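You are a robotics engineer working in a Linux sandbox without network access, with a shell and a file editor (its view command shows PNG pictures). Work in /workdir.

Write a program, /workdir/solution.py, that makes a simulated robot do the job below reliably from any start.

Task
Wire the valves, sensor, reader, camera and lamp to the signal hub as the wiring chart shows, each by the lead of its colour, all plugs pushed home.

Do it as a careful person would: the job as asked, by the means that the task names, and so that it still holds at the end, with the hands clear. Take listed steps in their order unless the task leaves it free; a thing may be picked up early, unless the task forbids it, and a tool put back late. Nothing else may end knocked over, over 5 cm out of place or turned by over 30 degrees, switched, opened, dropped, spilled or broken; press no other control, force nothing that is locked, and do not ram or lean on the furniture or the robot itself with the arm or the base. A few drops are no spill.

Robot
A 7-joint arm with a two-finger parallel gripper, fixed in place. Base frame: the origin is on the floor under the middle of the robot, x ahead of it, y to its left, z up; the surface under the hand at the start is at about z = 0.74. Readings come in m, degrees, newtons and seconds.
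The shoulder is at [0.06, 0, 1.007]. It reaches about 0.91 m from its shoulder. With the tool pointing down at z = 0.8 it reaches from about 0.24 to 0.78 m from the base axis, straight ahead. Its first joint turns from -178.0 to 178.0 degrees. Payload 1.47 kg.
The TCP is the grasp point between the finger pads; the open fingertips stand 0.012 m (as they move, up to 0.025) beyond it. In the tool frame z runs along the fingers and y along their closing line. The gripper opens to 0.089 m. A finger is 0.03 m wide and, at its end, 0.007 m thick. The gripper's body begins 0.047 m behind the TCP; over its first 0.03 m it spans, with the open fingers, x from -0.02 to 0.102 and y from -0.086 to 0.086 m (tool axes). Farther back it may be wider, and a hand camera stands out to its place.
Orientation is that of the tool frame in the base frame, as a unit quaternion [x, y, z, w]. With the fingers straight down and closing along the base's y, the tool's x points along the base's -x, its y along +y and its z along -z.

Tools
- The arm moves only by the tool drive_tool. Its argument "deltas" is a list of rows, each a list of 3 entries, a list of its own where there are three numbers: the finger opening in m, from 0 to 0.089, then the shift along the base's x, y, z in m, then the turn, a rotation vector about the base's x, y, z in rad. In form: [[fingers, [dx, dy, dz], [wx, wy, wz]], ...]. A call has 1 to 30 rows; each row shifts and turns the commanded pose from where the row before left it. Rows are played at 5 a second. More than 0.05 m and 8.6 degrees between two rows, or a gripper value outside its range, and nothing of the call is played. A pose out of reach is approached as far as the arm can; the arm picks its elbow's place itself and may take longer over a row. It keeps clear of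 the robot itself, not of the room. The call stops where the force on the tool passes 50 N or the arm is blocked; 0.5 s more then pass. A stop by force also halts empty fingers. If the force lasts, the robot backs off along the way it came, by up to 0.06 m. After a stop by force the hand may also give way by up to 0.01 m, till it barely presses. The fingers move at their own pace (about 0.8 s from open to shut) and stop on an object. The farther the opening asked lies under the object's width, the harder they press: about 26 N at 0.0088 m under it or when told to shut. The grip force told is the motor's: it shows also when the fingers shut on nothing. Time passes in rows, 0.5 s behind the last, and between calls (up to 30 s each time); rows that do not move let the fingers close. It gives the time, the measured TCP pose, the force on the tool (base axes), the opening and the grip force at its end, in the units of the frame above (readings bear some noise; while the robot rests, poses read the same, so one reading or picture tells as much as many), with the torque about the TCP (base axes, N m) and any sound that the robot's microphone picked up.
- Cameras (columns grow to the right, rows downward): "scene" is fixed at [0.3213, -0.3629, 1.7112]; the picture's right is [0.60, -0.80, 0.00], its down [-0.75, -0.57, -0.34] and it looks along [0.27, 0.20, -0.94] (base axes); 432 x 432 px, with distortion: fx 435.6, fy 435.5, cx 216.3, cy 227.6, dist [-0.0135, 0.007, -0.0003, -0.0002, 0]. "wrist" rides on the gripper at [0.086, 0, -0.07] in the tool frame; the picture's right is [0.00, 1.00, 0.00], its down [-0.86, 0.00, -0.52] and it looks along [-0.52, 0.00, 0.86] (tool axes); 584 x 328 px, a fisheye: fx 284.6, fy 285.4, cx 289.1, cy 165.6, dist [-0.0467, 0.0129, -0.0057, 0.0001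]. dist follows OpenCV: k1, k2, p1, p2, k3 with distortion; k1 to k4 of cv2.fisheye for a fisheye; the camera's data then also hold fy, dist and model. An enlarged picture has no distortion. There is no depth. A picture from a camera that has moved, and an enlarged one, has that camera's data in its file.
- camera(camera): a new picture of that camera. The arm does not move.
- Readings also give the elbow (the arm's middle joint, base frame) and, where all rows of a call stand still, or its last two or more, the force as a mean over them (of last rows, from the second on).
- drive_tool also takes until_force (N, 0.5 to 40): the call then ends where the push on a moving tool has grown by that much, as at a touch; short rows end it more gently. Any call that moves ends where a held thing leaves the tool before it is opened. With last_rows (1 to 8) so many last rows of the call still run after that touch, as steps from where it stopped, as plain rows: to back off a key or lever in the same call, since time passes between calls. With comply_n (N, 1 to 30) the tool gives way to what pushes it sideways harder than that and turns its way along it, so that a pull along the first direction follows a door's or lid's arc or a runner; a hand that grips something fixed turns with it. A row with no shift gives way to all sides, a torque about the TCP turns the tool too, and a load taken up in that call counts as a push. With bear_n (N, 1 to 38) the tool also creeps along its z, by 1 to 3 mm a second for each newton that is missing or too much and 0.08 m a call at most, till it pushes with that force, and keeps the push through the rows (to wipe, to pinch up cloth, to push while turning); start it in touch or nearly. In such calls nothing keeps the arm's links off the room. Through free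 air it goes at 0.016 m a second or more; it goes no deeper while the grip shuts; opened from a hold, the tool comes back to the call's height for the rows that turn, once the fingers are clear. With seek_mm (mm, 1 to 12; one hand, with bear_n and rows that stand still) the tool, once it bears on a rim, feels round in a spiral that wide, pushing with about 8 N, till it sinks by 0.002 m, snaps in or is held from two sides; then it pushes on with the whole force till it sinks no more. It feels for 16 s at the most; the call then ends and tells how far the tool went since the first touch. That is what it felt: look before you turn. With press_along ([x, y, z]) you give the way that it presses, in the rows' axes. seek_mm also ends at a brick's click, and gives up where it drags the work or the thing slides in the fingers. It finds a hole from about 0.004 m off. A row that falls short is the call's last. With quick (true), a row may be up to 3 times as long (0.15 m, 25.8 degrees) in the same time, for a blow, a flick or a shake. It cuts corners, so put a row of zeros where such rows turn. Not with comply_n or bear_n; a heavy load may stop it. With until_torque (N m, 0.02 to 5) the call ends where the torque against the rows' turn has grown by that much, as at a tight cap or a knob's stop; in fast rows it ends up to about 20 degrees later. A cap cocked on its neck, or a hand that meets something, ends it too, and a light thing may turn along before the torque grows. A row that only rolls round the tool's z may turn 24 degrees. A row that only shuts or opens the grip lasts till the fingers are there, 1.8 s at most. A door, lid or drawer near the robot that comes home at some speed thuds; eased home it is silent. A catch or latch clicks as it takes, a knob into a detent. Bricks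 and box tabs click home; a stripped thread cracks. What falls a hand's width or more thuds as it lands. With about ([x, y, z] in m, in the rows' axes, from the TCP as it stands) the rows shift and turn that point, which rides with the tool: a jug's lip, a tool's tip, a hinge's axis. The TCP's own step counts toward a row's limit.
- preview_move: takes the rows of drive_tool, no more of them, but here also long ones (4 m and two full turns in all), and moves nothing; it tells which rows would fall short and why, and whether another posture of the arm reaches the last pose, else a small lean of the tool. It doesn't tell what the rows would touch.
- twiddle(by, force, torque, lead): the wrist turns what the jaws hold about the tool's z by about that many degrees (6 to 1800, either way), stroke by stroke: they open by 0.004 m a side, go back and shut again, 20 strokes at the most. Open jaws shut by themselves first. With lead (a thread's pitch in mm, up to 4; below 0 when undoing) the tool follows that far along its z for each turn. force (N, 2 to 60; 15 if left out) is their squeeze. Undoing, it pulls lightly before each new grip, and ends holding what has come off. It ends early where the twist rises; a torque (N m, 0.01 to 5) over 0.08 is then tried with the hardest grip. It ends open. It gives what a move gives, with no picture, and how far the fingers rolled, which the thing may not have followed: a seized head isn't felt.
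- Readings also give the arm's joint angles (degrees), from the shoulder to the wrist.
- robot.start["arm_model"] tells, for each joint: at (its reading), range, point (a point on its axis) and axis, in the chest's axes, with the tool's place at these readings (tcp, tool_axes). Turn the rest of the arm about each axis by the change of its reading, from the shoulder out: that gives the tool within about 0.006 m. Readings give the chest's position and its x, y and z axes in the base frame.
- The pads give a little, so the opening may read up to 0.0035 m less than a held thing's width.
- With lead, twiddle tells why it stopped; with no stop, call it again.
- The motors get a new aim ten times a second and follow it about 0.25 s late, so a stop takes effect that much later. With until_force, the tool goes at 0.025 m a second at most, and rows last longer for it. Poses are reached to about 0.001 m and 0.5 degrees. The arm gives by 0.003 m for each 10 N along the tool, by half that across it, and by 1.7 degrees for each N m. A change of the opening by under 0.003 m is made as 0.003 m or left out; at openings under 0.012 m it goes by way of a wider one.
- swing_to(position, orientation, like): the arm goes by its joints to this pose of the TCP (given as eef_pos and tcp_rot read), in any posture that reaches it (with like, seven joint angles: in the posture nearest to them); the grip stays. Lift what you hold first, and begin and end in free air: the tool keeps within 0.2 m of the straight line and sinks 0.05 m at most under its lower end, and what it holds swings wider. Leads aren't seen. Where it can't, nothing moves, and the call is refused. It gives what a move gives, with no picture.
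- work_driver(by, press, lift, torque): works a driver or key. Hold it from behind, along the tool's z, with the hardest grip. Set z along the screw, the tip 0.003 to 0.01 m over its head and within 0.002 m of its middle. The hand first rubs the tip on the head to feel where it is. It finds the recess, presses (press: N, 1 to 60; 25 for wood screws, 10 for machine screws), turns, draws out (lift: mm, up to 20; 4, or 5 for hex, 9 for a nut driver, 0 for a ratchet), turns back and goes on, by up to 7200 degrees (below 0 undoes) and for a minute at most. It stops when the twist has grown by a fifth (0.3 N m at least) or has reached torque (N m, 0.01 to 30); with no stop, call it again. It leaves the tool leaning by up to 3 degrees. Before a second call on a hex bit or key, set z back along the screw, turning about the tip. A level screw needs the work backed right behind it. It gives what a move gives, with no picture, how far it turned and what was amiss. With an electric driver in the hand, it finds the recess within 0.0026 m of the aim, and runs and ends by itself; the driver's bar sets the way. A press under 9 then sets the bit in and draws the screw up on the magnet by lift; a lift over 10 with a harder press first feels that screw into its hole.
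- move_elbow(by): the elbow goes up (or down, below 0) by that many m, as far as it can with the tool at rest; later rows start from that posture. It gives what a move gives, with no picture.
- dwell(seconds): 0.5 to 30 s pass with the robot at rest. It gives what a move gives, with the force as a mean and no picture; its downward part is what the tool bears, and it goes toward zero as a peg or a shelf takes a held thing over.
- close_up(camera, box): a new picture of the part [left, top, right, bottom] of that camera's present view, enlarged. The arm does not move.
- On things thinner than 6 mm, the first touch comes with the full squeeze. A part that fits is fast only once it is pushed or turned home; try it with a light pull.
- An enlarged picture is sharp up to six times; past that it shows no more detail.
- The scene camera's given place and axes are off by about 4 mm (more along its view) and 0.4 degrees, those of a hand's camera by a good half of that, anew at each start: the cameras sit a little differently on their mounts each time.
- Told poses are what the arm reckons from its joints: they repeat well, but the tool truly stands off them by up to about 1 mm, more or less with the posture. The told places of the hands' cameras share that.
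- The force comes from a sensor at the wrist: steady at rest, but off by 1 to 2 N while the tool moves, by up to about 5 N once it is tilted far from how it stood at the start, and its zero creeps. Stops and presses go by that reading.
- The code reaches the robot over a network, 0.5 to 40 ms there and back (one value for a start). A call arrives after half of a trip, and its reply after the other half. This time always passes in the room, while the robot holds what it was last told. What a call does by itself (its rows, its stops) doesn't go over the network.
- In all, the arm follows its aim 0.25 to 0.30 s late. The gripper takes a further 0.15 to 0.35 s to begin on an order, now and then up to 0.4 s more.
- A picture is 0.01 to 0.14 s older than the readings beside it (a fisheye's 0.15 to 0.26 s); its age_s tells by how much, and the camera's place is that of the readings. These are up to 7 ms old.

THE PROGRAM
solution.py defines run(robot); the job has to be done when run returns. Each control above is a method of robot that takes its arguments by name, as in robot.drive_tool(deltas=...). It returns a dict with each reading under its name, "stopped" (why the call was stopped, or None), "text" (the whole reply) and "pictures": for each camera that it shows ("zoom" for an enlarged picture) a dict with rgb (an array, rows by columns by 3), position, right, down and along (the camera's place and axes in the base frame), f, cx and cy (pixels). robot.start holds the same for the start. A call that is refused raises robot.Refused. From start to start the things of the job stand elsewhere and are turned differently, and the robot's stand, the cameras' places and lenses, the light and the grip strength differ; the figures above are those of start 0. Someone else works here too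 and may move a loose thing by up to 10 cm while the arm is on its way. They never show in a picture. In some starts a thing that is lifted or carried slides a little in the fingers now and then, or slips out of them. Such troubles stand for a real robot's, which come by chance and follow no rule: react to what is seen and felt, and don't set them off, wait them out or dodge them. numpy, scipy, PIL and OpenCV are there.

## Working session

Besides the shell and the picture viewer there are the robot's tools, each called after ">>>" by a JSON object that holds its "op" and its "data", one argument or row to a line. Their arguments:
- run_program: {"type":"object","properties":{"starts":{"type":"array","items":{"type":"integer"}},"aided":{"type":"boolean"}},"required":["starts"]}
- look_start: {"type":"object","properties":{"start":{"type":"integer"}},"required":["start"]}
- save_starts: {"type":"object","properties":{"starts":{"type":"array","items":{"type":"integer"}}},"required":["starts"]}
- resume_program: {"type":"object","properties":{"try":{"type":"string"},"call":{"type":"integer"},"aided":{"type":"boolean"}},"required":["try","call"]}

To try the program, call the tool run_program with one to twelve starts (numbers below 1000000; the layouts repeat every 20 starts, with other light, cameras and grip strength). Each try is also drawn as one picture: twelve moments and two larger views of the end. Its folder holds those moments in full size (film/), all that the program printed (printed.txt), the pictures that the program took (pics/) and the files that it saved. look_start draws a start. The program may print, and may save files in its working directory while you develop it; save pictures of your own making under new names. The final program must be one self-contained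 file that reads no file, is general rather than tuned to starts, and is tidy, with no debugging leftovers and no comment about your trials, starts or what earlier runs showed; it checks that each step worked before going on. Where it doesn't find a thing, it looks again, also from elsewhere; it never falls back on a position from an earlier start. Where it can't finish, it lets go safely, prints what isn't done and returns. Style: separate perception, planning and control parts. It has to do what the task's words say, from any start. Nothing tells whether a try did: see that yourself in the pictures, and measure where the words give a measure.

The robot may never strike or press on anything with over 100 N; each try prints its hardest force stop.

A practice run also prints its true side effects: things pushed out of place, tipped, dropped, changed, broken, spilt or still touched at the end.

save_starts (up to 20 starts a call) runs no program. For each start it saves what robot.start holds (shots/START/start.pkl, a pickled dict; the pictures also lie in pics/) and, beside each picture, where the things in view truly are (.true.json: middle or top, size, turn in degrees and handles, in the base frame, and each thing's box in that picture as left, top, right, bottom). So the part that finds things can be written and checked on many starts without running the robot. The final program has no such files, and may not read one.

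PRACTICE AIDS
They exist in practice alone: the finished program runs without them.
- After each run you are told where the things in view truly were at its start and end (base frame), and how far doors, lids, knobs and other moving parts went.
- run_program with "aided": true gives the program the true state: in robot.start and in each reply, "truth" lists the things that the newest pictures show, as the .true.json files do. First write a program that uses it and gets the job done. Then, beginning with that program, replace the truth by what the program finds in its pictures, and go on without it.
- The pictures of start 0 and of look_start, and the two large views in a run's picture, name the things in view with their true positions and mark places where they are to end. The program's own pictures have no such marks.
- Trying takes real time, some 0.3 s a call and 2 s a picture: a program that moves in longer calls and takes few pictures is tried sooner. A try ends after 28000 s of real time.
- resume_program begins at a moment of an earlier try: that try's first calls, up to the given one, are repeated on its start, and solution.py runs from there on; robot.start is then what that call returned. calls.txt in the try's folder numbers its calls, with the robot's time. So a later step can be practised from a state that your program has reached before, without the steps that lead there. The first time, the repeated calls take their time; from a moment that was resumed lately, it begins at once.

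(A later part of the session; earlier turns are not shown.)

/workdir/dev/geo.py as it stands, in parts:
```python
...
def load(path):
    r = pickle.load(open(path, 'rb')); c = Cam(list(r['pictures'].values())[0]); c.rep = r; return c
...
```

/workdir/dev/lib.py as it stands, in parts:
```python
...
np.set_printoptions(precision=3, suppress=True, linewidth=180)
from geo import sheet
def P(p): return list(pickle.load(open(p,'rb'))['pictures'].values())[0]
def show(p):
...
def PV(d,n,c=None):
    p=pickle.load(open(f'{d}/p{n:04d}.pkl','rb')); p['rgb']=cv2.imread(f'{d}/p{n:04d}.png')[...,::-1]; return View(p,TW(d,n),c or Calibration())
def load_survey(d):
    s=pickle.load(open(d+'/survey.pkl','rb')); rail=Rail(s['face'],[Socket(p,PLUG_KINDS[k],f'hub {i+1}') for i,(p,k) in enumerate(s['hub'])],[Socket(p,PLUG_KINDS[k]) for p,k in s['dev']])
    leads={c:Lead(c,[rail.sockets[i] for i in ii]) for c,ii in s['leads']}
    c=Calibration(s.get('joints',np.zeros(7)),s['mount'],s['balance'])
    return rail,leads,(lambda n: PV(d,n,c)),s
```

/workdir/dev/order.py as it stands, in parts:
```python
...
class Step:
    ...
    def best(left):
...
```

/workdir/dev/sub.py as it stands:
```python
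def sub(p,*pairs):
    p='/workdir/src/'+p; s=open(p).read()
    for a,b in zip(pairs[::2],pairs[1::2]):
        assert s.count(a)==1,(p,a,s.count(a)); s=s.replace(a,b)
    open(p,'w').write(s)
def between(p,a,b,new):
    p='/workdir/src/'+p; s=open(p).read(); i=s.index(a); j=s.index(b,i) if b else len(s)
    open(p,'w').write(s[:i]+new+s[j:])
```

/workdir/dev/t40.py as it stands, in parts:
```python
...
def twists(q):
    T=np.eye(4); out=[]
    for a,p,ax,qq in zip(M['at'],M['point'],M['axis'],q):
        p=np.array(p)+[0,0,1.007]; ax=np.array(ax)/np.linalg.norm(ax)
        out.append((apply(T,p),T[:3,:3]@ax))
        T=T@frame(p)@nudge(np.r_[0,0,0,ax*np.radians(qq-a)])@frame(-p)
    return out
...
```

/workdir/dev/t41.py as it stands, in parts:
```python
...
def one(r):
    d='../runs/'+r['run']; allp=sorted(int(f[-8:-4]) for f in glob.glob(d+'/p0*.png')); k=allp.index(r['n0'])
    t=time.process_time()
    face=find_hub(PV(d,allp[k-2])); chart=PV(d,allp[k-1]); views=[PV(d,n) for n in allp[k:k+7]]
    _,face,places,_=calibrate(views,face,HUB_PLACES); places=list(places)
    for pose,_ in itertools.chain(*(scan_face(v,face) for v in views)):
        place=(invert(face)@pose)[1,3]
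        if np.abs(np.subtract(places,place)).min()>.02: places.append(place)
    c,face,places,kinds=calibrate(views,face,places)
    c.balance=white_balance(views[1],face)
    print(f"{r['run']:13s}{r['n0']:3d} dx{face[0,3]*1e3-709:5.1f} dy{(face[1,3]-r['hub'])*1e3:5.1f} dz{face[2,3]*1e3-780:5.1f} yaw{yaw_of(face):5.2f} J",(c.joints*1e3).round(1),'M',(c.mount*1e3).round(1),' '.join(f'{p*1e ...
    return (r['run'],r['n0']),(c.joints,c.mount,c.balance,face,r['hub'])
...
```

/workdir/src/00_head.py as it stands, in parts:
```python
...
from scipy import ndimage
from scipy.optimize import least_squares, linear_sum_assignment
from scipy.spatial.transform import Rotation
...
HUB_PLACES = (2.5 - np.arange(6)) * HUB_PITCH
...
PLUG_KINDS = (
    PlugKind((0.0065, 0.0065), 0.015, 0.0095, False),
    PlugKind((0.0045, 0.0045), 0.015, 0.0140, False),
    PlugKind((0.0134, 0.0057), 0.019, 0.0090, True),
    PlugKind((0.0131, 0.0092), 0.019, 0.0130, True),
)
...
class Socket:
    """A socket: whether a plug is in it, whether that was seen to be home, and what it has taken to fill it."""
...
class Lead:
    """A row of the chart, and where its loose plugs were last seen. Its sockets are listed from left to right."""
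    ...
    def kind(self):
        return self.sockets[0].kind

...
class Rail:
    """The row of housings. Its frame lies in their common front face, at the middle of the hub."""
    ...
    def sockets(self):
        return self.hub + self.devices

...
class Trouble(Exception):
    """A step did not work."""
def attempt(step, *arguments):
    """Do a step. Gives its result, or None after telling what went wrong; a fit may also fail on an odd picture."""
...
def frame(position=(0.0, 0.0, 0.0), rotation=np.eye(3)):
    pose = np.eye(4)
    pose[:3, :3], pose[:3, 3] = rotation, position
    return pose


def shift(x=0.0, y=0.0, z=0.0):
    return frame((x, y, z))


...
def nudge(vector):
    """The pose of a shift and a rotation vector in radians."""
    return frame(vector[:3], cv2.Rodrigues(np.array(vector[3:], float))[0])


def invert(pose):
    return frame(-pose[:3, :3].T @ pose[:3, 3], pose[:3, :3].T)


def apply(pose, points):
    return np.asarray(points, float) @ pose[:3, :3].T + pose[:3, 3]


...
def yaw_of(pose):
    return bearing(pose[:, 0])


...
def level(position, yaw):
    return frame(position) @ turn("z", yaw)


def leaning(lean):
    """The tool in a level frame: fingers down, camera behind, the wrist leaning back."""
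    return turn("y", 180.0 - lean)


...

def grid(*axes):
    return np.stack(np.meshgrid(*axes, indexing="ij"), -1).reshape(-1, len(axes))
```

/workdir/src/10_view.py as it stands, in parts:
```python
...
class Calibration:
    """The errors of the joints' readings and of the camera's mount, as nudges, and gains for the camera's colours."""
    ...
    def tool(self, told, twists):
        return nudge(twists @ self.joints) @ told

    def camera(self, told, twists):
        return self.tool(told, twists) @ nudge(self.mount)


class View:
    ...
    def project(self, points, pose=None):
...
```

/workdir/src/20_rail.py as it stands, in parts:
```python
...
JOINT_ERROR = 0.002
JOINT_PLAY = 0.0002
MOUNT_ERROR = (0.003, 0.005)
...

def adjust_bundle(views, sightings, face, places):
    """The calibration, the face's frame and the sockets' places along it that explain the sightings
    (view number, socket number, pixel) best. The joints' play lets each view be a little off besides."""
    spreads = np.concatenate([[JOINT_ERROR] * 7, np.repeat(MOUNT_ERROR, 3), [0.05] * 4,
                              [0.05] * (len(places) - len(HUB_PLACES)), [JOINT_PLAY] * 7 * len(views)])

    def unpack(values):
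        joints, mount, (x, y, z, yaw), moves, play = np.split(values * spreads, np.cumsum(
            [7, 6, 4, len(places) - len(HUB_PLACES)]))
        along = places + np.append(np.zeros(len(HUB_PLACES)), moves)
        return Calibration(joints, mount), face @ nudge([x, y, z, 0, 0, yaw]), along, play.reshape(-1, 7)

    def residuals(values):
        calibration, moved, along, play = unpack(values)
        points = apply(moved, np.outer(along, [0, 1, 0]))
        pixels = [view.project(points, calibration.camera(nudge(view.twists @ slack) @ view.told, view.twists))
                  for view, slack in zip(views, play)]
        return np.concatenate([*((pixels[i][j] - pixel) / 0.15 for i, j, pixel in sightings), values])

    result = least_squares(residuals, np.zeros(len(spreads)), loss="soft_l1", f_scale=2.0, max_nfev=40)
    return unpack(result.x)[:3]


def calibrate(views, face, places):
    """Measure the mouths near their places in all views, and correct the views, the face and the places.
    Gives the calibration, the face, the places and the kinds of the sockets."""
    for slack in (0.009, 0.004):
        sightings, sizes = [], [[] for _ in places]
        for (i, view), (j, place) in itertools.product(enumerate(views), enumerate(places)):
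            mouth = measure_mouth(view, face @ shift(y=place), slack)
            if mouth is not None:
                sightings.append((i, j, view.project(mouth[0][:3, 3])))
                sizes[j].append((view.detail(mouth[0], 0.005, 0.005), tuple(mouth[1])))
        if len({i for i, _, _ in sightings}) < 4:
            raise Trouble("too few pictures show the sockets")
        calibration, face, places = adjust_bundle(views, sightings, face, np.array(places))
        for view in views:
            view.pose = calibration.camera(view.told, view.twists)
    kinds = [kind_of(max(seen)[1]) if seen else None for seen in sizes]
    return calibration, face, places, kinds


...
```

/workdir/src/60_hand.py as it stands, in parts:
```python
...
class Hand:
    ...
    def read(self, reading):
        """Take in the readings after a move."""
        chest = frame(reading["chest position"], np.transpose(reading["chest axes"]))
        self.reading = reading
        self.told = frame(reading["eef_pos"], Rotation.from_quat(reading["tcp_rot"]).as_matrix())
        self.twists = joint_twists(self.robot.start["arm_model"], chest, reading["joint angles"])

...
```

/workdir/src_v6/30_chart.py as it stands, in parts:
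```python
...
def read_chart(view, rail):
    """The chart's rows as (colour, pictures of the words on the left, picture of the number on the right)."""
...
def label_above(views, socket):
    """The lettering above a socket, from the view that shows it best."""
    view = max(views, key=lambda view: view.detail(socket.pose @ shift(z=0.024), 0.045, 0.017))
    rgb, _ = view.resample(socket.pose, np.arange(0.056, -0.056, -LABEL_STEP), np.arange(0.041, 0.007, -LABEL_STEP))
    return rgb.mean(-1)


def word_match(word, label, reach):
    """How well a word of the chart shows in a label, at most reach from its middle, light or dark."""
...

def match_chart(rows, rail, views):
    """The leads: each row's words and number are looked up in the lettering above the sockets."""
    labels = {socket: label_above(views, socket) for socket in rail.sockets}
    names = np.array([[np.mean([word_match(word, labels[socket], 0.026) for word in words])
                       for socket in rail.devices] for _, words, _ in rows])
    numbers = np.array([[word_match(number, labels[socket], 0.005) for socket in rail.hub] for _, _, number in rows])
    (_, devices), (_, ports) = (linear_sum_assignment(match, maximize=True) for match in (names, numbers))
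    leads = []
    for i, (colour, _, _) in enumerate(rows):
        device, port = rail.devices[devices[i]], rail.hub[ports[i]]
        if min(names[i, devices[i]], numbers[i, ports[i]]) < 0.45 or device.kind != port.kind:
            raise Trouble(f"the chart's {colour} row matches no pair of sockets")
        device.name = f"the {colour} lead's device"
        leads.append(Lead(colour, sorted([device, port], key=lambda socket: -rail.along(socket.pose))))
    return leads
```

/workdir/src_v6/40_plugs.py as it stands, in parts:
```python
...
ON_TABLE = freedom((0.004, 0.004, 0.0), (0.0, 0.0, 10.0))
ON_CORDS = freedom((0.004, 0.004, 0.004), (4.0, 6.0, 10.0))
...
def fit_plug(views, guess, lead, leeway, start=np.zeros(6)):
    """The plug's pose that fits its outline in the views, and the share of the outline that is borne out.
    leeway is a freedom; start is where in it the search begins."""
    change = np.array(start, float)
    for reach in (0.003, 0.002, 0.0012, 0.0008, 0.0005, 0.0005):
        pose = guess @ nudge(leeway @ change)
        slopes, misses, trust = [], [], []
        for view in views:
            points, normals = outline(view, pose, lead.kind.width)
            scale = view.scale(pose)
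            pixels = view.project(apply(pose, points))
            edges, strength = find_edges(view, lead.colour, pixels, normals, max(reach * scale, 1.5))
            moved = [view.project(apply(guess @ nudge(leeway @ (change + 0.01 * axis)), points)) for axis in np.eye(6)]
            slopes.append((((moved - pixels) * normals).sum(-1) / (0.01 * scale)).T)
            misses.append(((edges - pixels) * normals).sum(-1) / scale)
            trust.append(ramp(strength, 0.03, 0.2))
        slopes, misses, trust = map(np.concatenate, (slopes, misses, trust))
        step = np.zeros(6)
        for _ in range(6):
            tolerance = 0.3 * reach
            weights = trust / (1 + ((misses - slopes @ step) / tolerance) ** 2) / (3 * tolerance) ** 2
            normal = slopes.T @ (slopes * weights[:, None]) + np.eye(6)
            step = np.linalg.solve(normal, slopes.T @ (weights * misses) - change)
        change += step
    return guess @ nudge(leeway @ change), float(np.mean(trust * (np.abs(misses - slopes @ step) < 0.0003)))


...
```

```bash
cd /workdir/dev && python - <<'EOF'
from sub import *
between('20_rail.py','def adjust_bundle(','def calibrate(','''def adjust_bundle(views, sightings, face, places):
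    """The calibration, the face's frame and the sockets' places along it that explain the sightings
    (view number, socket number, pixel) best. The joints' play lets each view be a little off besides."""
    spreads = ([JOINT_ERROR] * 7, np.repeat(MOUNT_ERROR, 3), [0.05, 0.05, 0.05, 0.0, 0.0, 0.1],
               0.05 * (np.arange(len(places)) >= len(HUB_PLACES)), [JOINT_PLAY] * 7 * len(views))

    def unpack(values):
        joints, mount, move, moves, play = np.split(values * np.concatenate(spreads), np.cumsum([7, 6, 6, len(places)]))
        return Calibration(joints, mount), face @ nudge(move), places + moves, play.reshape(-1, 7)

    def misses_at(values):
        calibration, moved, along, play = unpack(values)
        points = apply(moved, np.outer(along, [0, 1, 0]))
        pixels = [view.project(points, calibration.camera(nudge(view.twists @ slack) @ view.told, view.twists))
                  for view, slack in zip(views, play)]
        return np.concatenate([pixel - pixels[i][j] for i, j, pixel in sightings])

    values = np.zeros(sum(map(len, spreads)))
    for tolerance in (3.0, 1.0, 0.4, 0.4):
        misses = misses_at(values)
        slopes = np.transpose([(misses - misses_at(values + 0.01 * axis)) / 0.01 for axis in np.eye(len(values))])
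        values += robust_step(values, slopes, misses, tolerance, 0.3 * tolerance)
    return unpack(values)[:3]


''')
sub('00_head.py','''def grid(*axes):''','''def robust_step(values, slopes, misses, tolerance, noise, trust=1.0):
    """The step for values, each expected within 1 of zero, that makes up for the misses best.
    Misses that stay beyond the tolerance count little."""
    step = np.zeros(len(values))
    for _ in range(6):
        weights = trust / (1 + ((misses - slopes @ step) / tolerance) ** 2) / noise ** 2
        normal = slopes.T @ (slopes * weights[:, None]) + np.eye(len(values))
        step = np.linalg.solve(normal, slopes.T @ (weights * misses) - values)
    return step


def grid(*axes):''','from scipy.optimize import least_squares, linear_sum_assignment','from scipy.optimize import linear_sum_assignment')
sub('40_plugs.py','''        step = np.zeros(6)
        for _ in range(6):
            tolerance = 0.3 * reach
            weights = trust / (1 + ((misses - slopes @ step) / tolerance) ** 2) / (3 * tolerance) ** 2
            normal = slopes.T @ (slopes * weights[:, None]) + np.eye(6)
            step = np.linalg.solve(normal, slopes.T @ (weights * misses) - change)
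''','''        step = robust_step(change, slopes, misses, 0.3 * reach, 0.9 * reach, trust)
''')
s=open('lib.py').read()
s=s.replace('from geo import sheet','from geo import sheet\nfrom scipy.optimize import least_squares')
open('lib.py','w').write(s)
EOF
grep -n least_squares ../src/*.py; OMP_NUM_THREADS=1 python t41.py | sort
```

```text
017_start24    8 dx -0.5 dy  1.1 dz  0.6 yaw 0.01 J [-0.  -0.6  0.3 -0.2 -3.   0.8 -0.1] M [-1.7  1.3  5.3 -2.7  1.4 -0.2] 323.2:1 296.7:0 252.8:0 177.8:1 -170.1:2 -238.0:3 -306.1:0 5.6s
017_start27    8 dx  0.7 dy -0.2 dz -0.4 yaw 0.01 J [ 0.  -0.1  1.4  1.5  0.1 -1.1  0.2] M [-0.   0.9 -0.6  1.1  2.2  3.4] 323.5:1 296.8:0 252.9:0 177.9:1 -170.0:2 -238.1:3 -306.2:0 4.9s
017_start30    8 dx  0.3 dy  1.1 dz -0.5 yaw 0.09 J [ 0.  -0.3  0.4  0.   0.  -0.4  0.1] M [ 0.7 -0.3  0.4 -1.5 -2.6  1. ] 324.0:1 297.2:0 253.2:0 178.0:1 -170.0:2 -237.8:3 -305.7:0 4.5s
017_start31    8 dx  1.4 dy -0.6 dz -1.0 yaw-0.02 J [ 0.  -0.1 -0.5  0.4  0.2 -0.8  0.8] M [ 1.8 -1.8 -4.2 -0.5  3.2  1.2] 323.8:1 297.2:0 253.2:0 178.0:1 -170.0:2 -238.0:3 -306.0:0 4.6s
017_start32    8 dx -0.5 dy -0.5 dz -0.2 yaw 0.15 J [ 0.1 -0.3 -1.3  0.  -0.8  1.5  0.2] M [ 0.7  1.7  4.  -1.1  2.4 -1.6] 296.5:0 252.6:0 177.8:1 -170.1:2 -237.9:3 -305.8:0 4.4s
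017_start35    8 dx  1.2 dy -0.7 dz -0.7 yaw-0.01 J [ 0.   0.2 -0.2  0.8 -1.6  0.5 -0.5] M [-0.6  1.3  1.9  4.8  2.3 -2.8] 323.2:1 296.9:0 252.9:0 177.9:1 -170.0:2 -237.9:3 -305.8:0 5.2s
017_start36    8 dx -0.7 dy  0.1 dz -0.0 yaw-0.03 J [-0.1  1.9  0.2 -0.6 -0.3  0.5  1.3] M [-0.3  0.2  0.1  5.4 -2.6  4.3] 323.2:1 296.8:0 252.8:0 177.9:1 -170.0:2 -237.9:3 -305.8:0 4.8s
017_start37    8 dx  1.5 dy  1.1 dz -0.9 yaw 0.12 J [ 0.  -0.6  0.1  0.2 -0.2 -0.7 -0.2] M [-3.  -1.1 -3.4  0.1 -0.8  2.2] 323.1:1 296.7:0 252.8:0 177.9:1 -170.0:2 -237.9:3 -305.9:0 4.6s
017_start38    8 dx -0.5 dy  2.8 dz -0.5 yaw 0.17 J [-0.   1.6  0.7  1.6  0.9  0.6  0.5] M [ 1.6  1.5  0.4 -1.2 -1.5  2.6] 323.6:1 297.0:0 253.0:0 178.0:1 -169.9:2 -237.7:3 -305.6:0 4.7s
017_start40    8 dx  0.1 dy -0.6 dz -0.3 yaw-0.01 J [ 0.  -1.  -0.3  0.  -1.1 -0.6 -0. ] M [-2.  -0.5  0.9 -1.   5.   3.9] 296.8:0 252.9:0 177.9:1 -170.0:2 -237.9:3 -305.8:0 4.7s
017_start42    8 dx -0.5 dy  1.3 dz -0.7 yaw 0.01 J [-0.   0.6  1.3 -0.3 -0.   0.8 -0.3] M [-0.8  3.9 -1.3 -0.8  1.9  1.6] 323.7:1 297.2:0 253.1:0 178.0:1 -170.0:2 -238.0:3 -305.8:0 4.3s
017_start59    8 dx  1.4 dy -0.4 dz -0.6 yaw-0.01 J [-0.  -0.5 -0.1  0.2 -0.6 -0.1  0.3] M [ 1.1  0.4  0.5 -0.1 -1.2 -0.8] 324.2:1 297.4:0 253.3:0 178.1:1 -170.1:2 -238.0:3 -306.1:0 4.4s
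018_start20    8 dx  1.0 dy -0.9 dz -0.3 yaw 0.01 J [ 0.1 -1.7 -1.1  0.5 -0.1 -0.8  0. ] M [ 1.  -0.3  1.4  1.2  1.9  0.9] 323.2:1 296.7:0 252.7:0 177.8:1 -170.0:2 -237.9:3 -305.8:0 4.7s
018_start21    8 dx  0.1 dy -0.2 dz -0.3 yaw-0.15 J [-0.   0.7  0.5  0.6 -1.  -0.2  0.5] M [-0.1  1.   1.8  3.8 -4.3  0.6] 323.9:1 297.2:0 253.1:0 178.1:1 -170.0:2 -237.7:3 -305.6:0 5.5s
018_start22    8 dx -0.2 dy -0.4 dz -0.6 yaw-0.07 J [-0.   0.5 -0.9 -0.1 -1.2  0.1  0. ] M [-0.4  2.6  0.2 -1.9  0.8 -0.5] 323.5:1 296.8:0 252.9:0 177.9:1 -169.9:2 -237.8:3 -305.5:0 5.1s
018_start23    8 dx -0.0 dy -0.0 dz -0.5 yaw-0.04 J [ 0.   2.   0.1  0.4 -0.7 -0.8 -0.3] M [ 3.4  1.6 -2.6 -0.6  1.1  0. ] 323.6:None 296.9:0 252.9:0 177.9:1 -170.0:2 -237.9:3 -305.8:0 4.4s
018_start25    8 dx  1.2 dy  1.5 dz -0.3 yaw 0.25 J [-0.1  1.3 -0.2 -3.3  1.9  4.1  1. ] M [ 1.4 -1.2 -4.4 -0.7 -3.   3.7] 296.5:0 252.7:0 177.8:1 -170.1:2 -238.2:3 -306.3:0 4.2s
018_start26    8 dx  2.5 dy  1.0 dz -0.6 yaw 0.07 J [-0.  -2.1  1.   1.3  1.2 -1.7 -0. ] M [ 2.9 -0.6 -3.6  2.2  2.7 -1.1] 323.9:1 296.9:0 252.9:0 177.9:1 -170.0:2 -238.1:3 -306.2:0 4.0s
018_start28    8 dx -1.1 dy -0.9 dz -0.2 yaw-0.02 J [-0.1 -1.9 -0.1  1.7 -1.5  2.3  0.1] M [-2.6 -1.6  0.9 -1.7 -2.6 -3.6] 322.6:1 296.4:0 252.6:0 177.8:1 -170.1:2 -237.8:3 -305.9:0 4.7s
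018_start29    8 dx  0.7 dy  1.9 dz -0.7 yaw 0.08 J [-0.  -0.   0.1  0.2 -0.6 -0.2 -0.1] M [-0.8  3.  -5.4 -0.5  2.3 -0.7] 323.8:1 297.0:0 253.0:0 178.0:1 -170.0:2 -237.8:3 -305.8:0 5.4s
018_start33    8 dx  0.3 dy -0.1 dz -0.4 yaw-0.11 J [ 0.1 -0.5 -0.1  1.3 -0.1  1.  -0.1] M [-0.8  0.7  4.8  0.2 -0.5 -0.6] 323.1:1 296.8:0 252.9:0 177.9:1 -169.9:2 -237.6:3 -305.5:0 6.0s
018_start34    8 dx  0.8 dy -0.4 dz -0.1 yaw-0.05 J [ 0.  -0.4 -0.6  1.2 -0.6  0.2  0. ] M [-1.   2.   1.2  1.6 -1.1 -1. ] 322.7:1 296.2:0 252.4:0 177.6:1 -170.0:2 -238.0:3 -306.1:0 6.0s
018_start39    8 dx  0.4 dy  0.6 dz  0.2 yaw-0.01 J [ 0.  -1.4 -0.6 -0.7 -1.8 -1.1 -0.2] M [ 0.4  2.3  3.1 -0.2  0.7 -2.5] 296.8:0 252.8:0 177.8:1 -170.0:2 -237.9:3 -305.7:0 5.4s
018_start52    8 dx  1.3 dy  0.4 dz -0.8 yaw 0.06 J [-0.   0.5  0.7  0.3  0.9  0.3 -0.2] M [-1.5  2.1  1.8 -1.2 -3.1  3. ] 296.8:0 252.9:0 177.9:1 -170.0:2 -237.8:3 -305.8:0 5.6s
019_start102   8 dx  2.2 dy -1.4 dz -0.3 yaw-0.07 J [ 0.1  0.7 -1.9  1.5  2.3 -1.3 -0.2] M [-0.  -0.3  1.1 -3.9 -1.9 -0.6] 322.9:1 296.4:0 252.5:0 177.7:1 -170.0:2 -237.9:3 -305.8:0 6.2s
019_start102  31 dx  1.5 dy -0.7 dz -0.1 yaw-0.07 J [-0.   0.4 -1.9  1.8  2.5 -1.8  0. ] M [ 0.5 -0.3  0.4 -2.8 -1.7 -1.2] 296.9:0 252.9:0 177.9:1 -170.0:2 -238.0:3 -306.0:0 6.1s
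019_start105   8 dx  0.4 dy  0.6 dz  0.3 yaw-0.04 J [-0.   0.2  0.3  0.6 -0.2  0.9 -0.2] M [-1.2  2.  -2.4  0.6  3.2  0.3] 323.8:1 297.0:0 252.9:0 177.9:1 -170.0:2 -238.0:3 -306.0:0 5.0s
019_start107   8 dx  0.8 dy -1.0 dz -0.2 yaw 0.01 J [ 0.  -0.9  0.5  0.7  0.2  0.4 -0.3] M [ 1.4  1.1  1.3 -0.2  1.8  3. ] 323.6:1 297.0:0 253.0:0 178.0:1 -170.0:2 -238.0:3 -306.0:0 5.7s
019_start108   8 dx -0.3 dy -0.0 dz -0.3 yaw 0.05 J [-0.   0.8 -0.7  0.1 -0.9  0.5 -0. ] M [ 0.7  1.3 -5.  -3.  -2.  -2.4] 323.6:1 296.5:0 252.7:0 177.8:1 -170.1:2 -237.9:3 -306.1:0 5.3s
019_start111   8 dx  1.5 dy  1.0 dz -0.3 yaw 0.05 J [ 0.  -1.1 -0.1  1.1  1.2  2.4  0.6] M [ 0.9  1.8 -2.4  1.2  2.1  2.2] 323.4:1 297.2:0 253.1:0 178.1:1 -170.1:2 -238.2:3 -306.3:0 6.3s
019_start112   8 dx  0.6 dy  0.7 dz -0.6 yaw 0.05 J [-0.   0.2 -0.1  0.4  0.3  0.4  1.4] M [ 1.7 -1.   2.2  3.   0.4  2.8] 296.8:0 252.9:0 177.9:1 -170.1:2 -238.2:3 -306.3:0 6.2s
019_start113   8 dx  1.4 dy  1.3 dz -0.8 yaw 0.02 J [ 0.  -1.6  0.3 -0.4  0.9 -1.6  0.3] M [-2.  -2.9  1.8 -2.9  0.8  4.4] 324.0:1 297.3:0 253.2:0 178.1:1 -170.0:2 -237.9:3 -305.9:0 5.3s
019_start115   8 dx  2.0 dy -1.1 dz -0.2 yaw-0.06 J [ 0.  -1.6  0.3 -0.  -0.5 -1.2  0.1] M [-0.8  1.9  2.6 -1.3  0.1 -0.5] 323.7:1 297.1:0 253.1:0 178.0:1 -169.9:2 -237.8:3 -305.8:0 5.5s
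019_start116   8 dx  0.8 dy -0.4 dz -0.4 yaw-0.03 J [ 0.   0.3 -0.1  0.8 -0.7  0.7  0.2] M [ 2.7  0.1  3.1  2.7  0.3 -0.3] 322.8:1 296.6:0 252.7:0 177.8:1 -170.0:2 -237.9:3 -305.9:0 5.0s
019_start119   8 dx -0.5 dy -1.4 dz  0.4 yaw-0.07 J [ 0.1 -2.4 -0.9  3.3  0.4 -4.2  0. ] M [ 0.5 -0.4 -3.1 -3.4 -1.2  5.1] 323.3:1 296.6:0 252.6:0 177.7:1 -169.9:2 -237.7:3 -305.6:0 5.3s
019_start119  30 dx  0.2 dy -1.2 dz -0.0 yaw-0.04 J [ 0.1 -2.9 -1.2  3.3 -0.2 -4.9  0.1] M [ 0.7 -0.1 -2.  -1.5  0.2  4.4] 296.0:0 252.1:0 177.4:1 -170.0:2 -237.7:3 -305.5:0 6.5s
019_start119  52 dx  0.6 dy -1.3 dz  0.2 yaw 0.03 J [ 0.2 -2.9 -1.   3.   1.2 -5.6  0.2] M [ 0.6  0.1 -2.  -1.2 -0.9  3. ] 296.7:0 252.8:0 178.0:1 -169.9:2 -237.7:3 -305.7:0 4.8s
019_start119  74 dx  0.6 dy -0.4 dz -0.2 yaw 0.02 J [ 0.  -3.2 -0.8  2.8  1.5 -5.8  0.8] M [ 1.2 -0.9 -1.9 -2.2 -0.2  2.5] 296.7:0 252.7:0 177.8:1 -170.1:2 -238.0:3 -305.9:0 5.3s
```

```bash
cd /workdir/dev && grep -m3 -A0 "fit_lying_plug" ../runs/019_start102/printed.txt | cut -c1-300; cat > t42.py <<'EOF'
from lib import *
C=pickle.load(open('cals.pkl','rb'))
for run in sys.argv[1:]:
    d='../runs/'+run; rail,leads,V,s=load_survey(d)
    key=max(k for k in C if k[0]==run); j,m,b,face,hub=C[key]; c=Calibration(j,m,b)
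    E={0:[],1:[]}
    for l in open(d+'/printed.txt'):
        if not l.startswith('  fit_lying_plug'): continue
        ns=[int(x) for x in re.findall(r'pic(\d+)',l)]; col=re.search(r'\), (\w+), Rail',l)[1]
        if col=='purple': continue
        x,y,z,yaw=map(float,re.search(r'= \[\(([-\d.]+),([-\d.]+),([-\d.]+) y([-\d.]+)',l).groups())
        g=level((x/1e3,y/1e3,.7475),yaw)
        T=[t for n in ns for t in pickle.load(open(d+f'/t{n:04d}.pkl','rb')) if t['name']==col+' plug']
        if not T: continue
        t=min(T,key=lambda t:np.linalg.norm(np.array(t['centre'])-apply(g,(-.016,0,0))))
        if abs(t['centre'][2]-.7475)>.001 or np.linalg.norm(np.array(t['centre'])-apply(g,(-.016,0,0)))>.01: continue
        for k,(cal,f) in enumerate(((Calibration(np.zeros(7),s['mount'],s['balance']),rail.pose),(c,face))):
            views=[PV(d,n,cal) for n in ns]
            p,sh=fit_plug(views,g,leads[col],ON_CORDS)
            p2,sh2=fit_plug(views[-1:],level((*p[:2,3],f[2,3]-.04+.0075),yaw_of(p)),leads[col],ON_TABLE)
            gauge=level((.709,hub,.78),0)@invert(f)
            e=(apply(gauge@p,(-.016,0,0))-t['centre'])*1e3; e2=(apply(gauge@p2,(-.016,0,0))-t['centre'])*1e3
            E[k].append([*e,sh,*e2[:2],sh2])
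    for k in E: print(run,'new' if k else 'old',len(E[k]),'mean',np.mean(E[k],0).round(2),'sd',np.std(E[k],0).round(2))
EOF
python t42.py 019_start102 019_start105 019_start107 019_start108 019_start111 019_start112 019_start115 019_start116
```

```text
  fit_lying_plug[[pic59, pic57, pic61], (663.1,316.5,748.9 y30.0 p0.0 r0.0), blue, Rail] = [(660.8,315.0,752.4 y29.6 p0.2 r0.4), 0.7182] cpu0.1
--
  fit_lying_plug[[pic75, pic73, pic77], (690.5,268.5,748.9 y18.0 p0.0 r0.0), blue, Rail] = [(686.1,267.8,753.5 y16.5 p-0.5 r1.1), 0.5590] cpu0.1
--
  fit_lying_plug[[pic91, pic89, pic93], (584.1,221.0,748.9 y-6.0 p0.0 r0.0), red, Rail] = [(583.9,219.1,748.9 y-8.5 p0.0 r0.0), 0.8333] cpu0.2
019_start102 old 16 mean [ 1.36 -0.33  1.86  0.67  2.4  -0.26  0.86] sd [1.26 1.12 2.09 0.09 1.69 0.84 0.09]
019_start102 new 16 mean [-0.08 -0.09  1.08  0.73  0.28  0.03  0.93] sd [1.24 0.52 0.73 0.12 0.87 0.4  0.06]
019_start105 old 18 mean [-0.12  0.35  0.73  0.73 -0.06  0.32  0.92] sd [0.9  0.54 0.59 0.08 0.78 0.57 0.05]
019_start105 new 18 mean [-0.01  0.29  0.71  0.71  0.12  0.26  0.92] sd [0.95 0.58 0.65 0.09 0.84 0.63 0.05]
019_start107 old 7 mean [-0.47 -0.2   1.12  0.76 -0.14 -0.76  0.92] sd [1.13 1.58 2.04 0.19 0.71 0.41 0.03]
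019_start107 new 7 mean [-0.32 -0.3   1.16  0.75  0.2  -0.86  0.93] sd [1.01 1.5  1.78 0.18 0.61 0.52 0.02]
019_start108 old 17 mean [ 0.12  0.08  0.63  0.7   0.31 -0.08  0.9 ] sd [0.89 0.55 0.81 0.11 0.82 0.61 0.03]
019_start108 new 17 mean [ 0.09 -0.02  0.9   0.7   0.38 -0.13  0.9 ] sd [0.94 0.44 0.92 0.12 0.89 0.56 0.04]
019_start111 old 20 mean [-0.41 -0.12  0.62  0.74 -0.54  0.08  0.92] sd [0.68 0.79 0.81 0.1  0.93 0.86 0.07]
019_start111 new 20 mean [-0.01 -0.11  0.53  0.77  0.13  0.06  0.92] sd [0.81 0.49 0.55 0.11 0.97 0.59 0.06]
019_start112 old 16 mean [-0.15 -0.38  1.    0.75  0.27 -0.19  0.92] sd [1.07 0.57 0.87 0.09 0.96 0.59 0.06]
019_start112 new 16 mean [-0.2  -0.34  1.09  0.75  0.28 -0.16  0.92] sd [1.06 0.56 0.87 0.09 0.88 0.61 0.05]
019_start115 old 16 mean [-0.06  0.09 -0.38  0.76 -0.56 -0.09  0.87] sd [0.92 0.62 0.64 0.13 0.86 0.4  0.05]
019_start115 new 16 mean [-0.42  0.16 -0.31  0.77 -0.83  0.    0.9 ] sd [0.85 0.67 0.47 0.12 0.88 0.48 0.04]
019_start116 old 16 mean [-0.23 -0.05  0.84  0.74 -0.01 -0.13  0.88] sd [0.96 0.68 0.47 0.14 0.82 0.71 0.05]
019_start116 new 16 mean [-0.26 -0.27  0.99  0.73  0.12 -0.29  0.88] sd [0.98 0.67 0.53 0.13 0.79 0.79 0.05]
```

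```bash
cd /workdir/dev && python - <<'EOF'
from sub import *
between('30_chart.py','def match_chart(',None,'''def match_chart(rows, rail, views):
    """The leads: each row's number and words are looked up in the lettering above the sockets.
    Both sockets of a lead are of one kind."""
    labels = {socket: label_above(views, socket) for socket in rail.sockets}
    numbers = np.array([[word_match(number, labels[socket], 0.005) for socket in rail.hub] for _, _, number in rows])
    _, ports = linear_sum_assignment(numbers, maximize=True)
    names = np.array([[np.mean([word_match(word, labels[socket], 0.026) for word in words])
                       if socket.kind == rail.hub[port].kind else 0.0 for socket in rail.devices]
                      for (_, words, _), port in zip(rows, ports)])
    _, devices = linear_sum_assignment(names, maximize=True)
    leads = []
    for i, (colour, _, _) in enumerate(rows):
        device, port = rail.devices[devices[i]], rail.hub[ports[i]]
        if min(names[i, devices[i]], numbers[i, ports[i]]) < 0.45:
            raise Trouble(f"the chart's {colour} row matches no pair of sockets")
        device.name = f"the {colour} lead's device"
        leads.append(Lead(colour, sorted([device, port], key=lambda socket: -rail.along(socket.pose))))
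    return leads


''')
s=open('t41.py').read()
s=s.replace("    print(f\"{r['run']:13s}","""    sockets=[Socket(face@shift(y=p),k) for p,k in zip(places,kinds)]; rail=Rail(face,sockets[:6],[s for s in sockets[6:] if s.kind])
    chart.pose=c.camera(chart.told,chart.twists); chart.rgb*=c.balance; rows=read_chart(chart,rail); leads=attempt(match_chart,rows,rail,views) if len(rows)==6 else None
    print(r['run'],r['n0'],[PLUG_KINDS.index(k) if k else None for k in kinds[:6]],leads and ' '.join(l.colour[:3]+''.join(f'{rail.along(s.pose)*100:+.0f}' for s in l.sockets) for l in leads),flush=True)
    if 0: print(f\"{r['run']:13s}""")
open('t41.py','w').write(s)
EOF
OMP_NUM_THREADS=1 python t41.py | sort; grep -n -B12 -A12 -m1 "out of reach" ../runs/019_start107/printed.txt | cut -c1-260
```

```text
017_start24 8 [0, 0, 1, 2, 0, 3] red+30+6 blu+25+10 yel+18+2 bla-2-17 gre-6-31 pur-10-24
017_start27 8 [0, 0, 1, 2, 0, 3] red+30+6 blu+25+10 yel+18+2 bla-2-17 gre-6-31 pur-10-24
017_start30 8 [0, 0, 1, 2, 0, 3] red+30+6 blu+25+10 yel+18+2 bla-2-17 gre-6-31 pur-10-24
017_start31 8 [0, 0, 1, 2, 0, 3] red+30+6 blu+25+10 yel+18+2 bla-2-17 gre-6-31 pur-10-24
017_start32 8 [0, 0, 1, 2, 0, 3] red+30+6 blu+25+10 yel+18+2 bla-2-17 gre-6-31 pur-10-24
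017_start35 8 [0, 0, 1, 2, 0, 3] red+30+6 blu+25+10 yel+18+2 bla-2-17 gre-6-31 pur-10-24
017_start36 8 [0, 0, 1, 2, 0, 3] red+30+6 blu+25+10 yel+18+2 bla-2-17 gre-6-31 pur-10-24
017_start37 8 [0, 0, 1, 2, 0, 3] red+30+6 blu+25+10 yel+18+2 bla-2-17 gre-6-31 pur-10-24
017_start38 8 [0, 0, 1, 2, 0, 3] red+30+6 blu+25+10 yel+18+2 bla-2-17 gre-6-31 pur-10-24
017_start40 8 [0, 0, 1, 2, 0, 3] red+30+6 blu+25+10 yel+18+2 bla-2-17 gre-6-31 pur-10-24
017_start42 8 [0, 0, 1, 2, 0, 3] red+30+6 blu+25+10 yel+18+2 bla-2-17 gre-6-31 pur-10-24
017_start59 8 [0, 0, 1, 2, 0, 3] red+30+6 blu+25+10 yel+18+2 bla-2-17 gre-6-31 pur-10-24
018_start20 8 [0, 0, 1, 2, 0, 3] red+30+6 blu+25+10 yel+18+2 bla-2-17 gre-6-31 pur-10-24
018_start21 8 [0, 0, 1, 2, 0, 3] red+30+6 blu+25+10 yel+18+2 bla-2-17 gre-6-31 pur-10-24
018_start22 8 [0, 0, 1, 2, 0, 3] red+30+6 blu+25+10 yel+18+2 bla-2-17 gre-6-31 pur-10-24
018_start23 8 [0, 0, 1, 2, 0, 3] red+30+6 blu+25+10 yel+18+2 bla-2-17 gre-6-31 pur-10-24
018_start25 8 [0, 0, 1, 2, 0, 3] red+30+6 blu+25+10 yel+18+2 bla-2-17 gre-6-31 pur-10-24
018_start26 8 [0, 0, 1, 2, 0, 3] red+30+6 blu+25+10 yel+18+2 bla-2-17 gre-6-31 pur-10-24
018_start28 8 [0, 0, 1, 2, 0, 3] red+30+6 blu+25+10 yel+18+2 bla-2-17 gre-6-31 pur-10-24
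018_start29 8 [0, 0, 1, 2, 0, 3] red+30+6 blu+25+10 yel+18+2 bla-2-17 gre-6-31 pur-10-24
018_start33 8 [0, 0, 1, 2, 0, 3] red+30+6 blu+25+10 yel+18+2 bla-2-17 gre-6-31 pur-10-24
018_start34 8 [0, 0, 1, 2, 0, 3] red+30+6 blu+25+10 yel+18+2 bla-2-17 gre-6-31 pur-10-24
018_start39 8 [0, 0, 1, 2, 0, 3] red+30+6 blu+25+10 yel+18+2 bla-2-17 gre-6-31 pur-10-24
018_start52 8 [0, 0, 1, 2, 0, 3] red+30+6 blu+25+10 yel+18+2 bla-2-17 gre-6-31 pur-10-24
019_start102 31 [0, 0, 1, 2, 0, 3] red+30+6 blu+25+10 yel+18+2 bla-2-17 gre-6-31 pur-10-24
019_start102 8 [0, 0, 1, 2, 0, 3] red+30+6 blu+25+10 yel+18+2 bla-2-17 gre-6-31 pur-10-24
019_start105 8 [0, 0, 1, 2, 0, 3] red+30+6 blu+25+10 yel+18+2 bla-2-17 gre-6-31 pur-10-24
019_start107 8 [0, 0, 1, 2, 0, 3] red+30+6 blu+25+10 yel+18+2 bla-2-17 gre-6-31 pur-10-24
019_start108 8 [0, 0, 1, 2, 0, 3] red+30+6 blu+25+10 yel+18+2 bla-2-17 gre-6-31 pur-10-24
019_start111 8 [0, 0, 1, 2, 0, 3] red+30+6 blu+25+10 yel+18+2 bla-2-17 gre-6-31 pur-10-24
019_start112 8 [0, 0, 1, 2, 0, 3] red+30+6 blu+25+10 yel+18+2 bla-2-17 gre-6-31 pur-10-24
019_start113 8 [0, 0, 1, 2, 0, 3] red+30+6 blu+25+10 yel+18+2 bla-2-17 gre-6-31 pur-10-24
019_start115 8 [0, 0, 1, 2, 0, 3] red+30+6 blu+25+10 yel+18+2 bla-2-17 gre-6-31 pur-10-24
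019_start116 8 [0, 0, 1, 2, 0, 3] red+30+6 blu+25+10 yel+18+2 bla-2-17 gre-6-31 pur-10-24
019_start119 30 [0, 0, 1, 2, 0, 3] red+30+6 blu+25+10 yel+18+2 bla-2-17 gre-6-31 pur-10-24
019_start119 52 [0, 0, 1, 2, 0, 3] red+30+6 blu+25+10 yel+18+2 bla-2-17 gre-6-31 pur-10-24
019_start119 74 [0, 0, 1, 2, 0, 3] red+30+6 blu+25+10 yel+18+2 bla-2-17 gre-6-31 pur-10-24
019_start119 8 [0, 0, 1, 2, 0, 3] red+30+6 blu+25+10 yel+18+2 bla-2-17 gre-6-31 pur-10-24
264-> look_down [[ 0.67  -0.403  0.747]] [471s]
265-    #122 drive_tool 6 {} 2.3s t=269.8 (643.0,-392.9,923.7 y-31.8 p-5.1 r-0.1) F[-0.05  0.41  0.1 ] o30.0 j[ -6  73 -87  50  77  94 156] 
266-    #123 camera 0 {} 2.0s TRUE (657,-394,747 y-23 t90) (606,-485,747 y-41 t90)
267-  find_plugs green [[0.9618, (671.4,-403.6,747.5 y-24.0 p0.0 r0.0)], [0.9320, (616.7,-497.8,747.5 y-42.0 p0.0 r0.0)]]
268-  look_down = TableMap cpu2.0
269-  PLAN yel red blu bla pur gre  | greD(617,-498,-42)@-341+0 greH5(671,-404,-24)@-251-44 purD(665,-334,-0)@-188-63 purH6(673,-291,-0)@-145-62 blaD(657,-227,6)@-82+0 blaH4(654,-175,6)@-30+0 yelH3(678,-140,6)@5+0 yelD(671,-89,6)@56+0 redH2(635,61,-18)@212+0 r
270-> make_way [green@(671.4,-403.6,747.5 y-24.0 p0.0 r0.0)->H5, TableMap] [478s]
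271-> inspect [green@(671.4,-403.6,747.5 y-24.0 p0.0 r0.0)->H5] [478s]
272-    #124 drive_tool 5 {} 2.8s t=273.6 (630.6,-284.4,885.6 y-24.1 p-12.1 r0.0) F[-0.43  0.31  0.23] o30.0 j[ 27  74 -91  90  82  82 140] 
273-    #125 close_up 0 {'box': [114, 74, 256, 216]} 1.8s TRUE (657,-394,747 y-23 t90) (606,-485,747 y-41 t90)
274-    #126 drive_tool 5 {} 3.3s t=277.3 (650.3,-395.4,915.3 y-31.3 p-1.2 r-0.0) F[-0.38  0.3   0.5 ] o30.0 j[-32  70 -11  17  10  93 176] 
275-    #127 close_up 0 {'box': [214, 21, 362, 169]} 1.6s TRUE (657,-394,747 y-23 t90) (606,-485,747 y-41 t90)
276:    #128 drive_tool 4 {} 1.2s t=278.3 (652.9,-394.9,891.2 y-28.9 p-4.1 r0.3) F[-0.4  0.  -0.2] o30.0 j[-35  83 -11  -4  12  97 175] out of reach, approached as far as the arm can: row 1 (row 1: joint 4, 7 at its end (1 is at the shoulder); short by 0.012 m
277-    #129 drive_tool 2 {} 0.9s t=279.3 (653.1,-394.8,891.7 y-28.9 p-4.1 r0.3) F[ 0.15 -0.02  0.12] o30.0 j[-35  83 -11  -4  12  97 175] 
278-    #130 close_up 0 {'box': [202, 11, 368, 177]} 1.6s TRUE (657,-394,747 y-23 t90) (606,-485,747 y-41 t90)
279-  find_plugs green [[0.9841, (671.4,-402.5,747.5 y-24.0 p0.0 r0.0)]]
280-  fit_lying_plug[[pic127, pic125, pic130], (671.4,-402.5,747.5 y-24.0 p0.0 r0.0), green, Rail] = [(672.2,-402.8,747.5 y-23.5 p0.0 r0.0), 0.9333] cpu0.2
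281-  inspect = green@(672.2,-402.8,747.5 y-23.5 p0.0 r0.0) cpu1.6
282-  plan_tow[green@(672.2,-402.8,747.5 y-23.5 p0.0 r0.0)] = Grip((663.1,-398.8,769.2 y-23.5 p-14.0 r0.0) o27.0 t15.0 c0.10) cpu1.0
283-> tow [green@(672.2,-402.8,747.5 y-23.5 p0.0 r0.0), Grip((663.1,-398.8,769.2 y-23.5 p-14.0 r0.0) o27.0 t15.0 c0.10), TableMap] [493s]
284-  plan_spot[green@(672.2,-402.8,747.5 y-23.5 p0.0 r0.0)->H5, [red@(650.3,103.7,747.5 y-18.0 p0.0 r0.0)->D, red@(635.0,60.9,747.5 y-17.7 p0.0 r0.0)->H2, blue@(629.0,232.7,747.5 y30.0 = (649.8,-456.0,747.5 y-31.2 p0.0 r0.0) cpu1.9
285-    #131 drive_tool 14 {} 3.7s t=284.3 (650.2,-395.9,894.4 y-28.9 p-4.1 r0.3) F[0.1 0.1 0.1] o30.0 j[-35  83 -11  -4  12  97 175] out of reach, approached as far as the arm can: row 1 (row 1: joint 4, 7 at its end (1 is at the shoulder); short by 0.021 m a
286-Setback: a pose is out of reach.
287-  STATE 131 [('red', '00'), ('blue', '00'), ('yellow', '00'), ('black', '00'), ('green', '00'), ('purple', '00')]
288-> advance [3] [499s]
```

```bash
cd /workdir/dev && cat > t43.py <<'EOF'
from lib import *
from t40 import twists
for j4 in (-3,0,10,20,25,30,35,40,50,60,90):
    t=twists([0,0,0,j4,0,0,0]); print(j4, round(np.linalg.norm(t[4][0]-t[0][0]),4), end='; ')
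print()
def stretch(tool):
    s=apply(invert(tool@shift(z=-.2467)),(.06,0,1.007)); return np.hypot(np.hypot(*s[:2])-.076,s[2])
rows=[]
for d in sorted(glob.glob('../runs/01[89]_*')):
    for l in open(d+'/printed.txt'):
        m=re.match(r'    #(\d+) drive_tool.* \(([-\d.]+),([-\d.]+),([-\d.]+) y([-\d.]+) p([-\d.]+) r([-\d.]+)\).* j\[([^\]]*)\](.*)',l)
        if m:
            x,y,z,ya,p,r=map(float,m.groups()[1:7]); T=frame(np.array([x,y,z])/1e3,Rotation.from_euler('ZYX',[ya,p,r],degrees=True).as_matrix())@leaning(0)
            j=[float(v) for v in m[8].split()]
            rows.append((stretch(T),j[3],j[6],z,'out of reach' in m[9],d[-8:],m[1],x,y,ya,p))
A=np.array([r[:5] for r in rows if not r[5].endswith('107')],float)
for lo in np.arange(.56,.66,.01):
    for name,sel in (('low',A[:,3]<835),('high',A[:,3]>=835)):
        B=A[(A[:,0]>=lo)&(A[:,0]<lo+.01)&sel]
        if len(B): print(f'{lo:.2f} {name} n{len(B)} j4 min{B[:,1].min():.0f} med{np.median(B[:,1]):.0f} |j7|max{np.abs(B[:,2]).max():.0f} oor{B[:,4].sum():.0f}')
for r in rows:
    if r[4] and not r[5].endswith('107'): print(np.round(r[:4],3),r[5:])
EOF
python t43.py
```

```text
-3 0.6325; 0 0.636; 10 0.6448; 20 0.6487; 25 0.6488; 30 0.6476; 35 0.6453; 40 0.6417; 50 0.6309; 60 0.6154; 90 0.5416; 
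0.56 low n102 j4 min75 med77 |j7|max152 oor0
0.56 high n61 j4 min75 med78 |j7|max160 oor0
0.57 low n93 j4 min71 med74 |j7|max151 oor0
0.57 high n66 j4 min71 med74 |j7|max160 oor0
0.58 low n47 j4 min67 med70 |j7|max162 oor0
0.58 high n243 j4 min67 med70 |j7|max166 oor0
0.59 low n38 j4 min63 med65 |j7|max163 oor0
0.59 high n147 j4 min63 med66 |j7|max169 oor0
0.60 low n42 j4 min58 med61 |j7|max166 oor0
0.60 high n165 j4 min58 med62 |j7|max176 oor7
0.61 low n9 j4 min53 med57 |j7|max164 oor0
0.61 high n83 j4 min53 med57 |j7|max176 oor0
0.62 low n23 j4 min46 med49 |j7|max164 oor0
0.62 high n20 j4 min46 med50 |j7|max161 oor0
0.63 low n3 j4 min42 med44 |j7|max119 oor0
0.63 high n9 j4 min41 med43 |j7|max169 oor0
0.64 high n4 j4 min31 med34 |j7|max163 oor0
[  0.609  59.    176.    918.7  ] ('_start25', '1032', 698.8, 251.0, 0.1, -5.4)
[  0.608  59.    175.    921.1  ] ('_start39', '339', 697.8, 250.8, 0.1, -5.3)
[   0.604   61.    -175.     919.3  ] ('start102', '328', 694.6, -253.8, 0.1, -5.7)
[  0.609  58.    175.    921.3  ] ('start105', '519', 698.8, 248.8, 0.2, -5.0)
[  0.607  60.    176.    921.7  ] ('start111', '621', 697.3, 255.1, 0.0, -6.0)
[  0.608  59.    176.    921.6  ] ('start113', '557', 697.3, 253.9, 0.1, -5.4)
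[  0.608  59.    175.    921.4  ] ('start113', '830', 697.3, 252.2, 0.1, -5.4)
```

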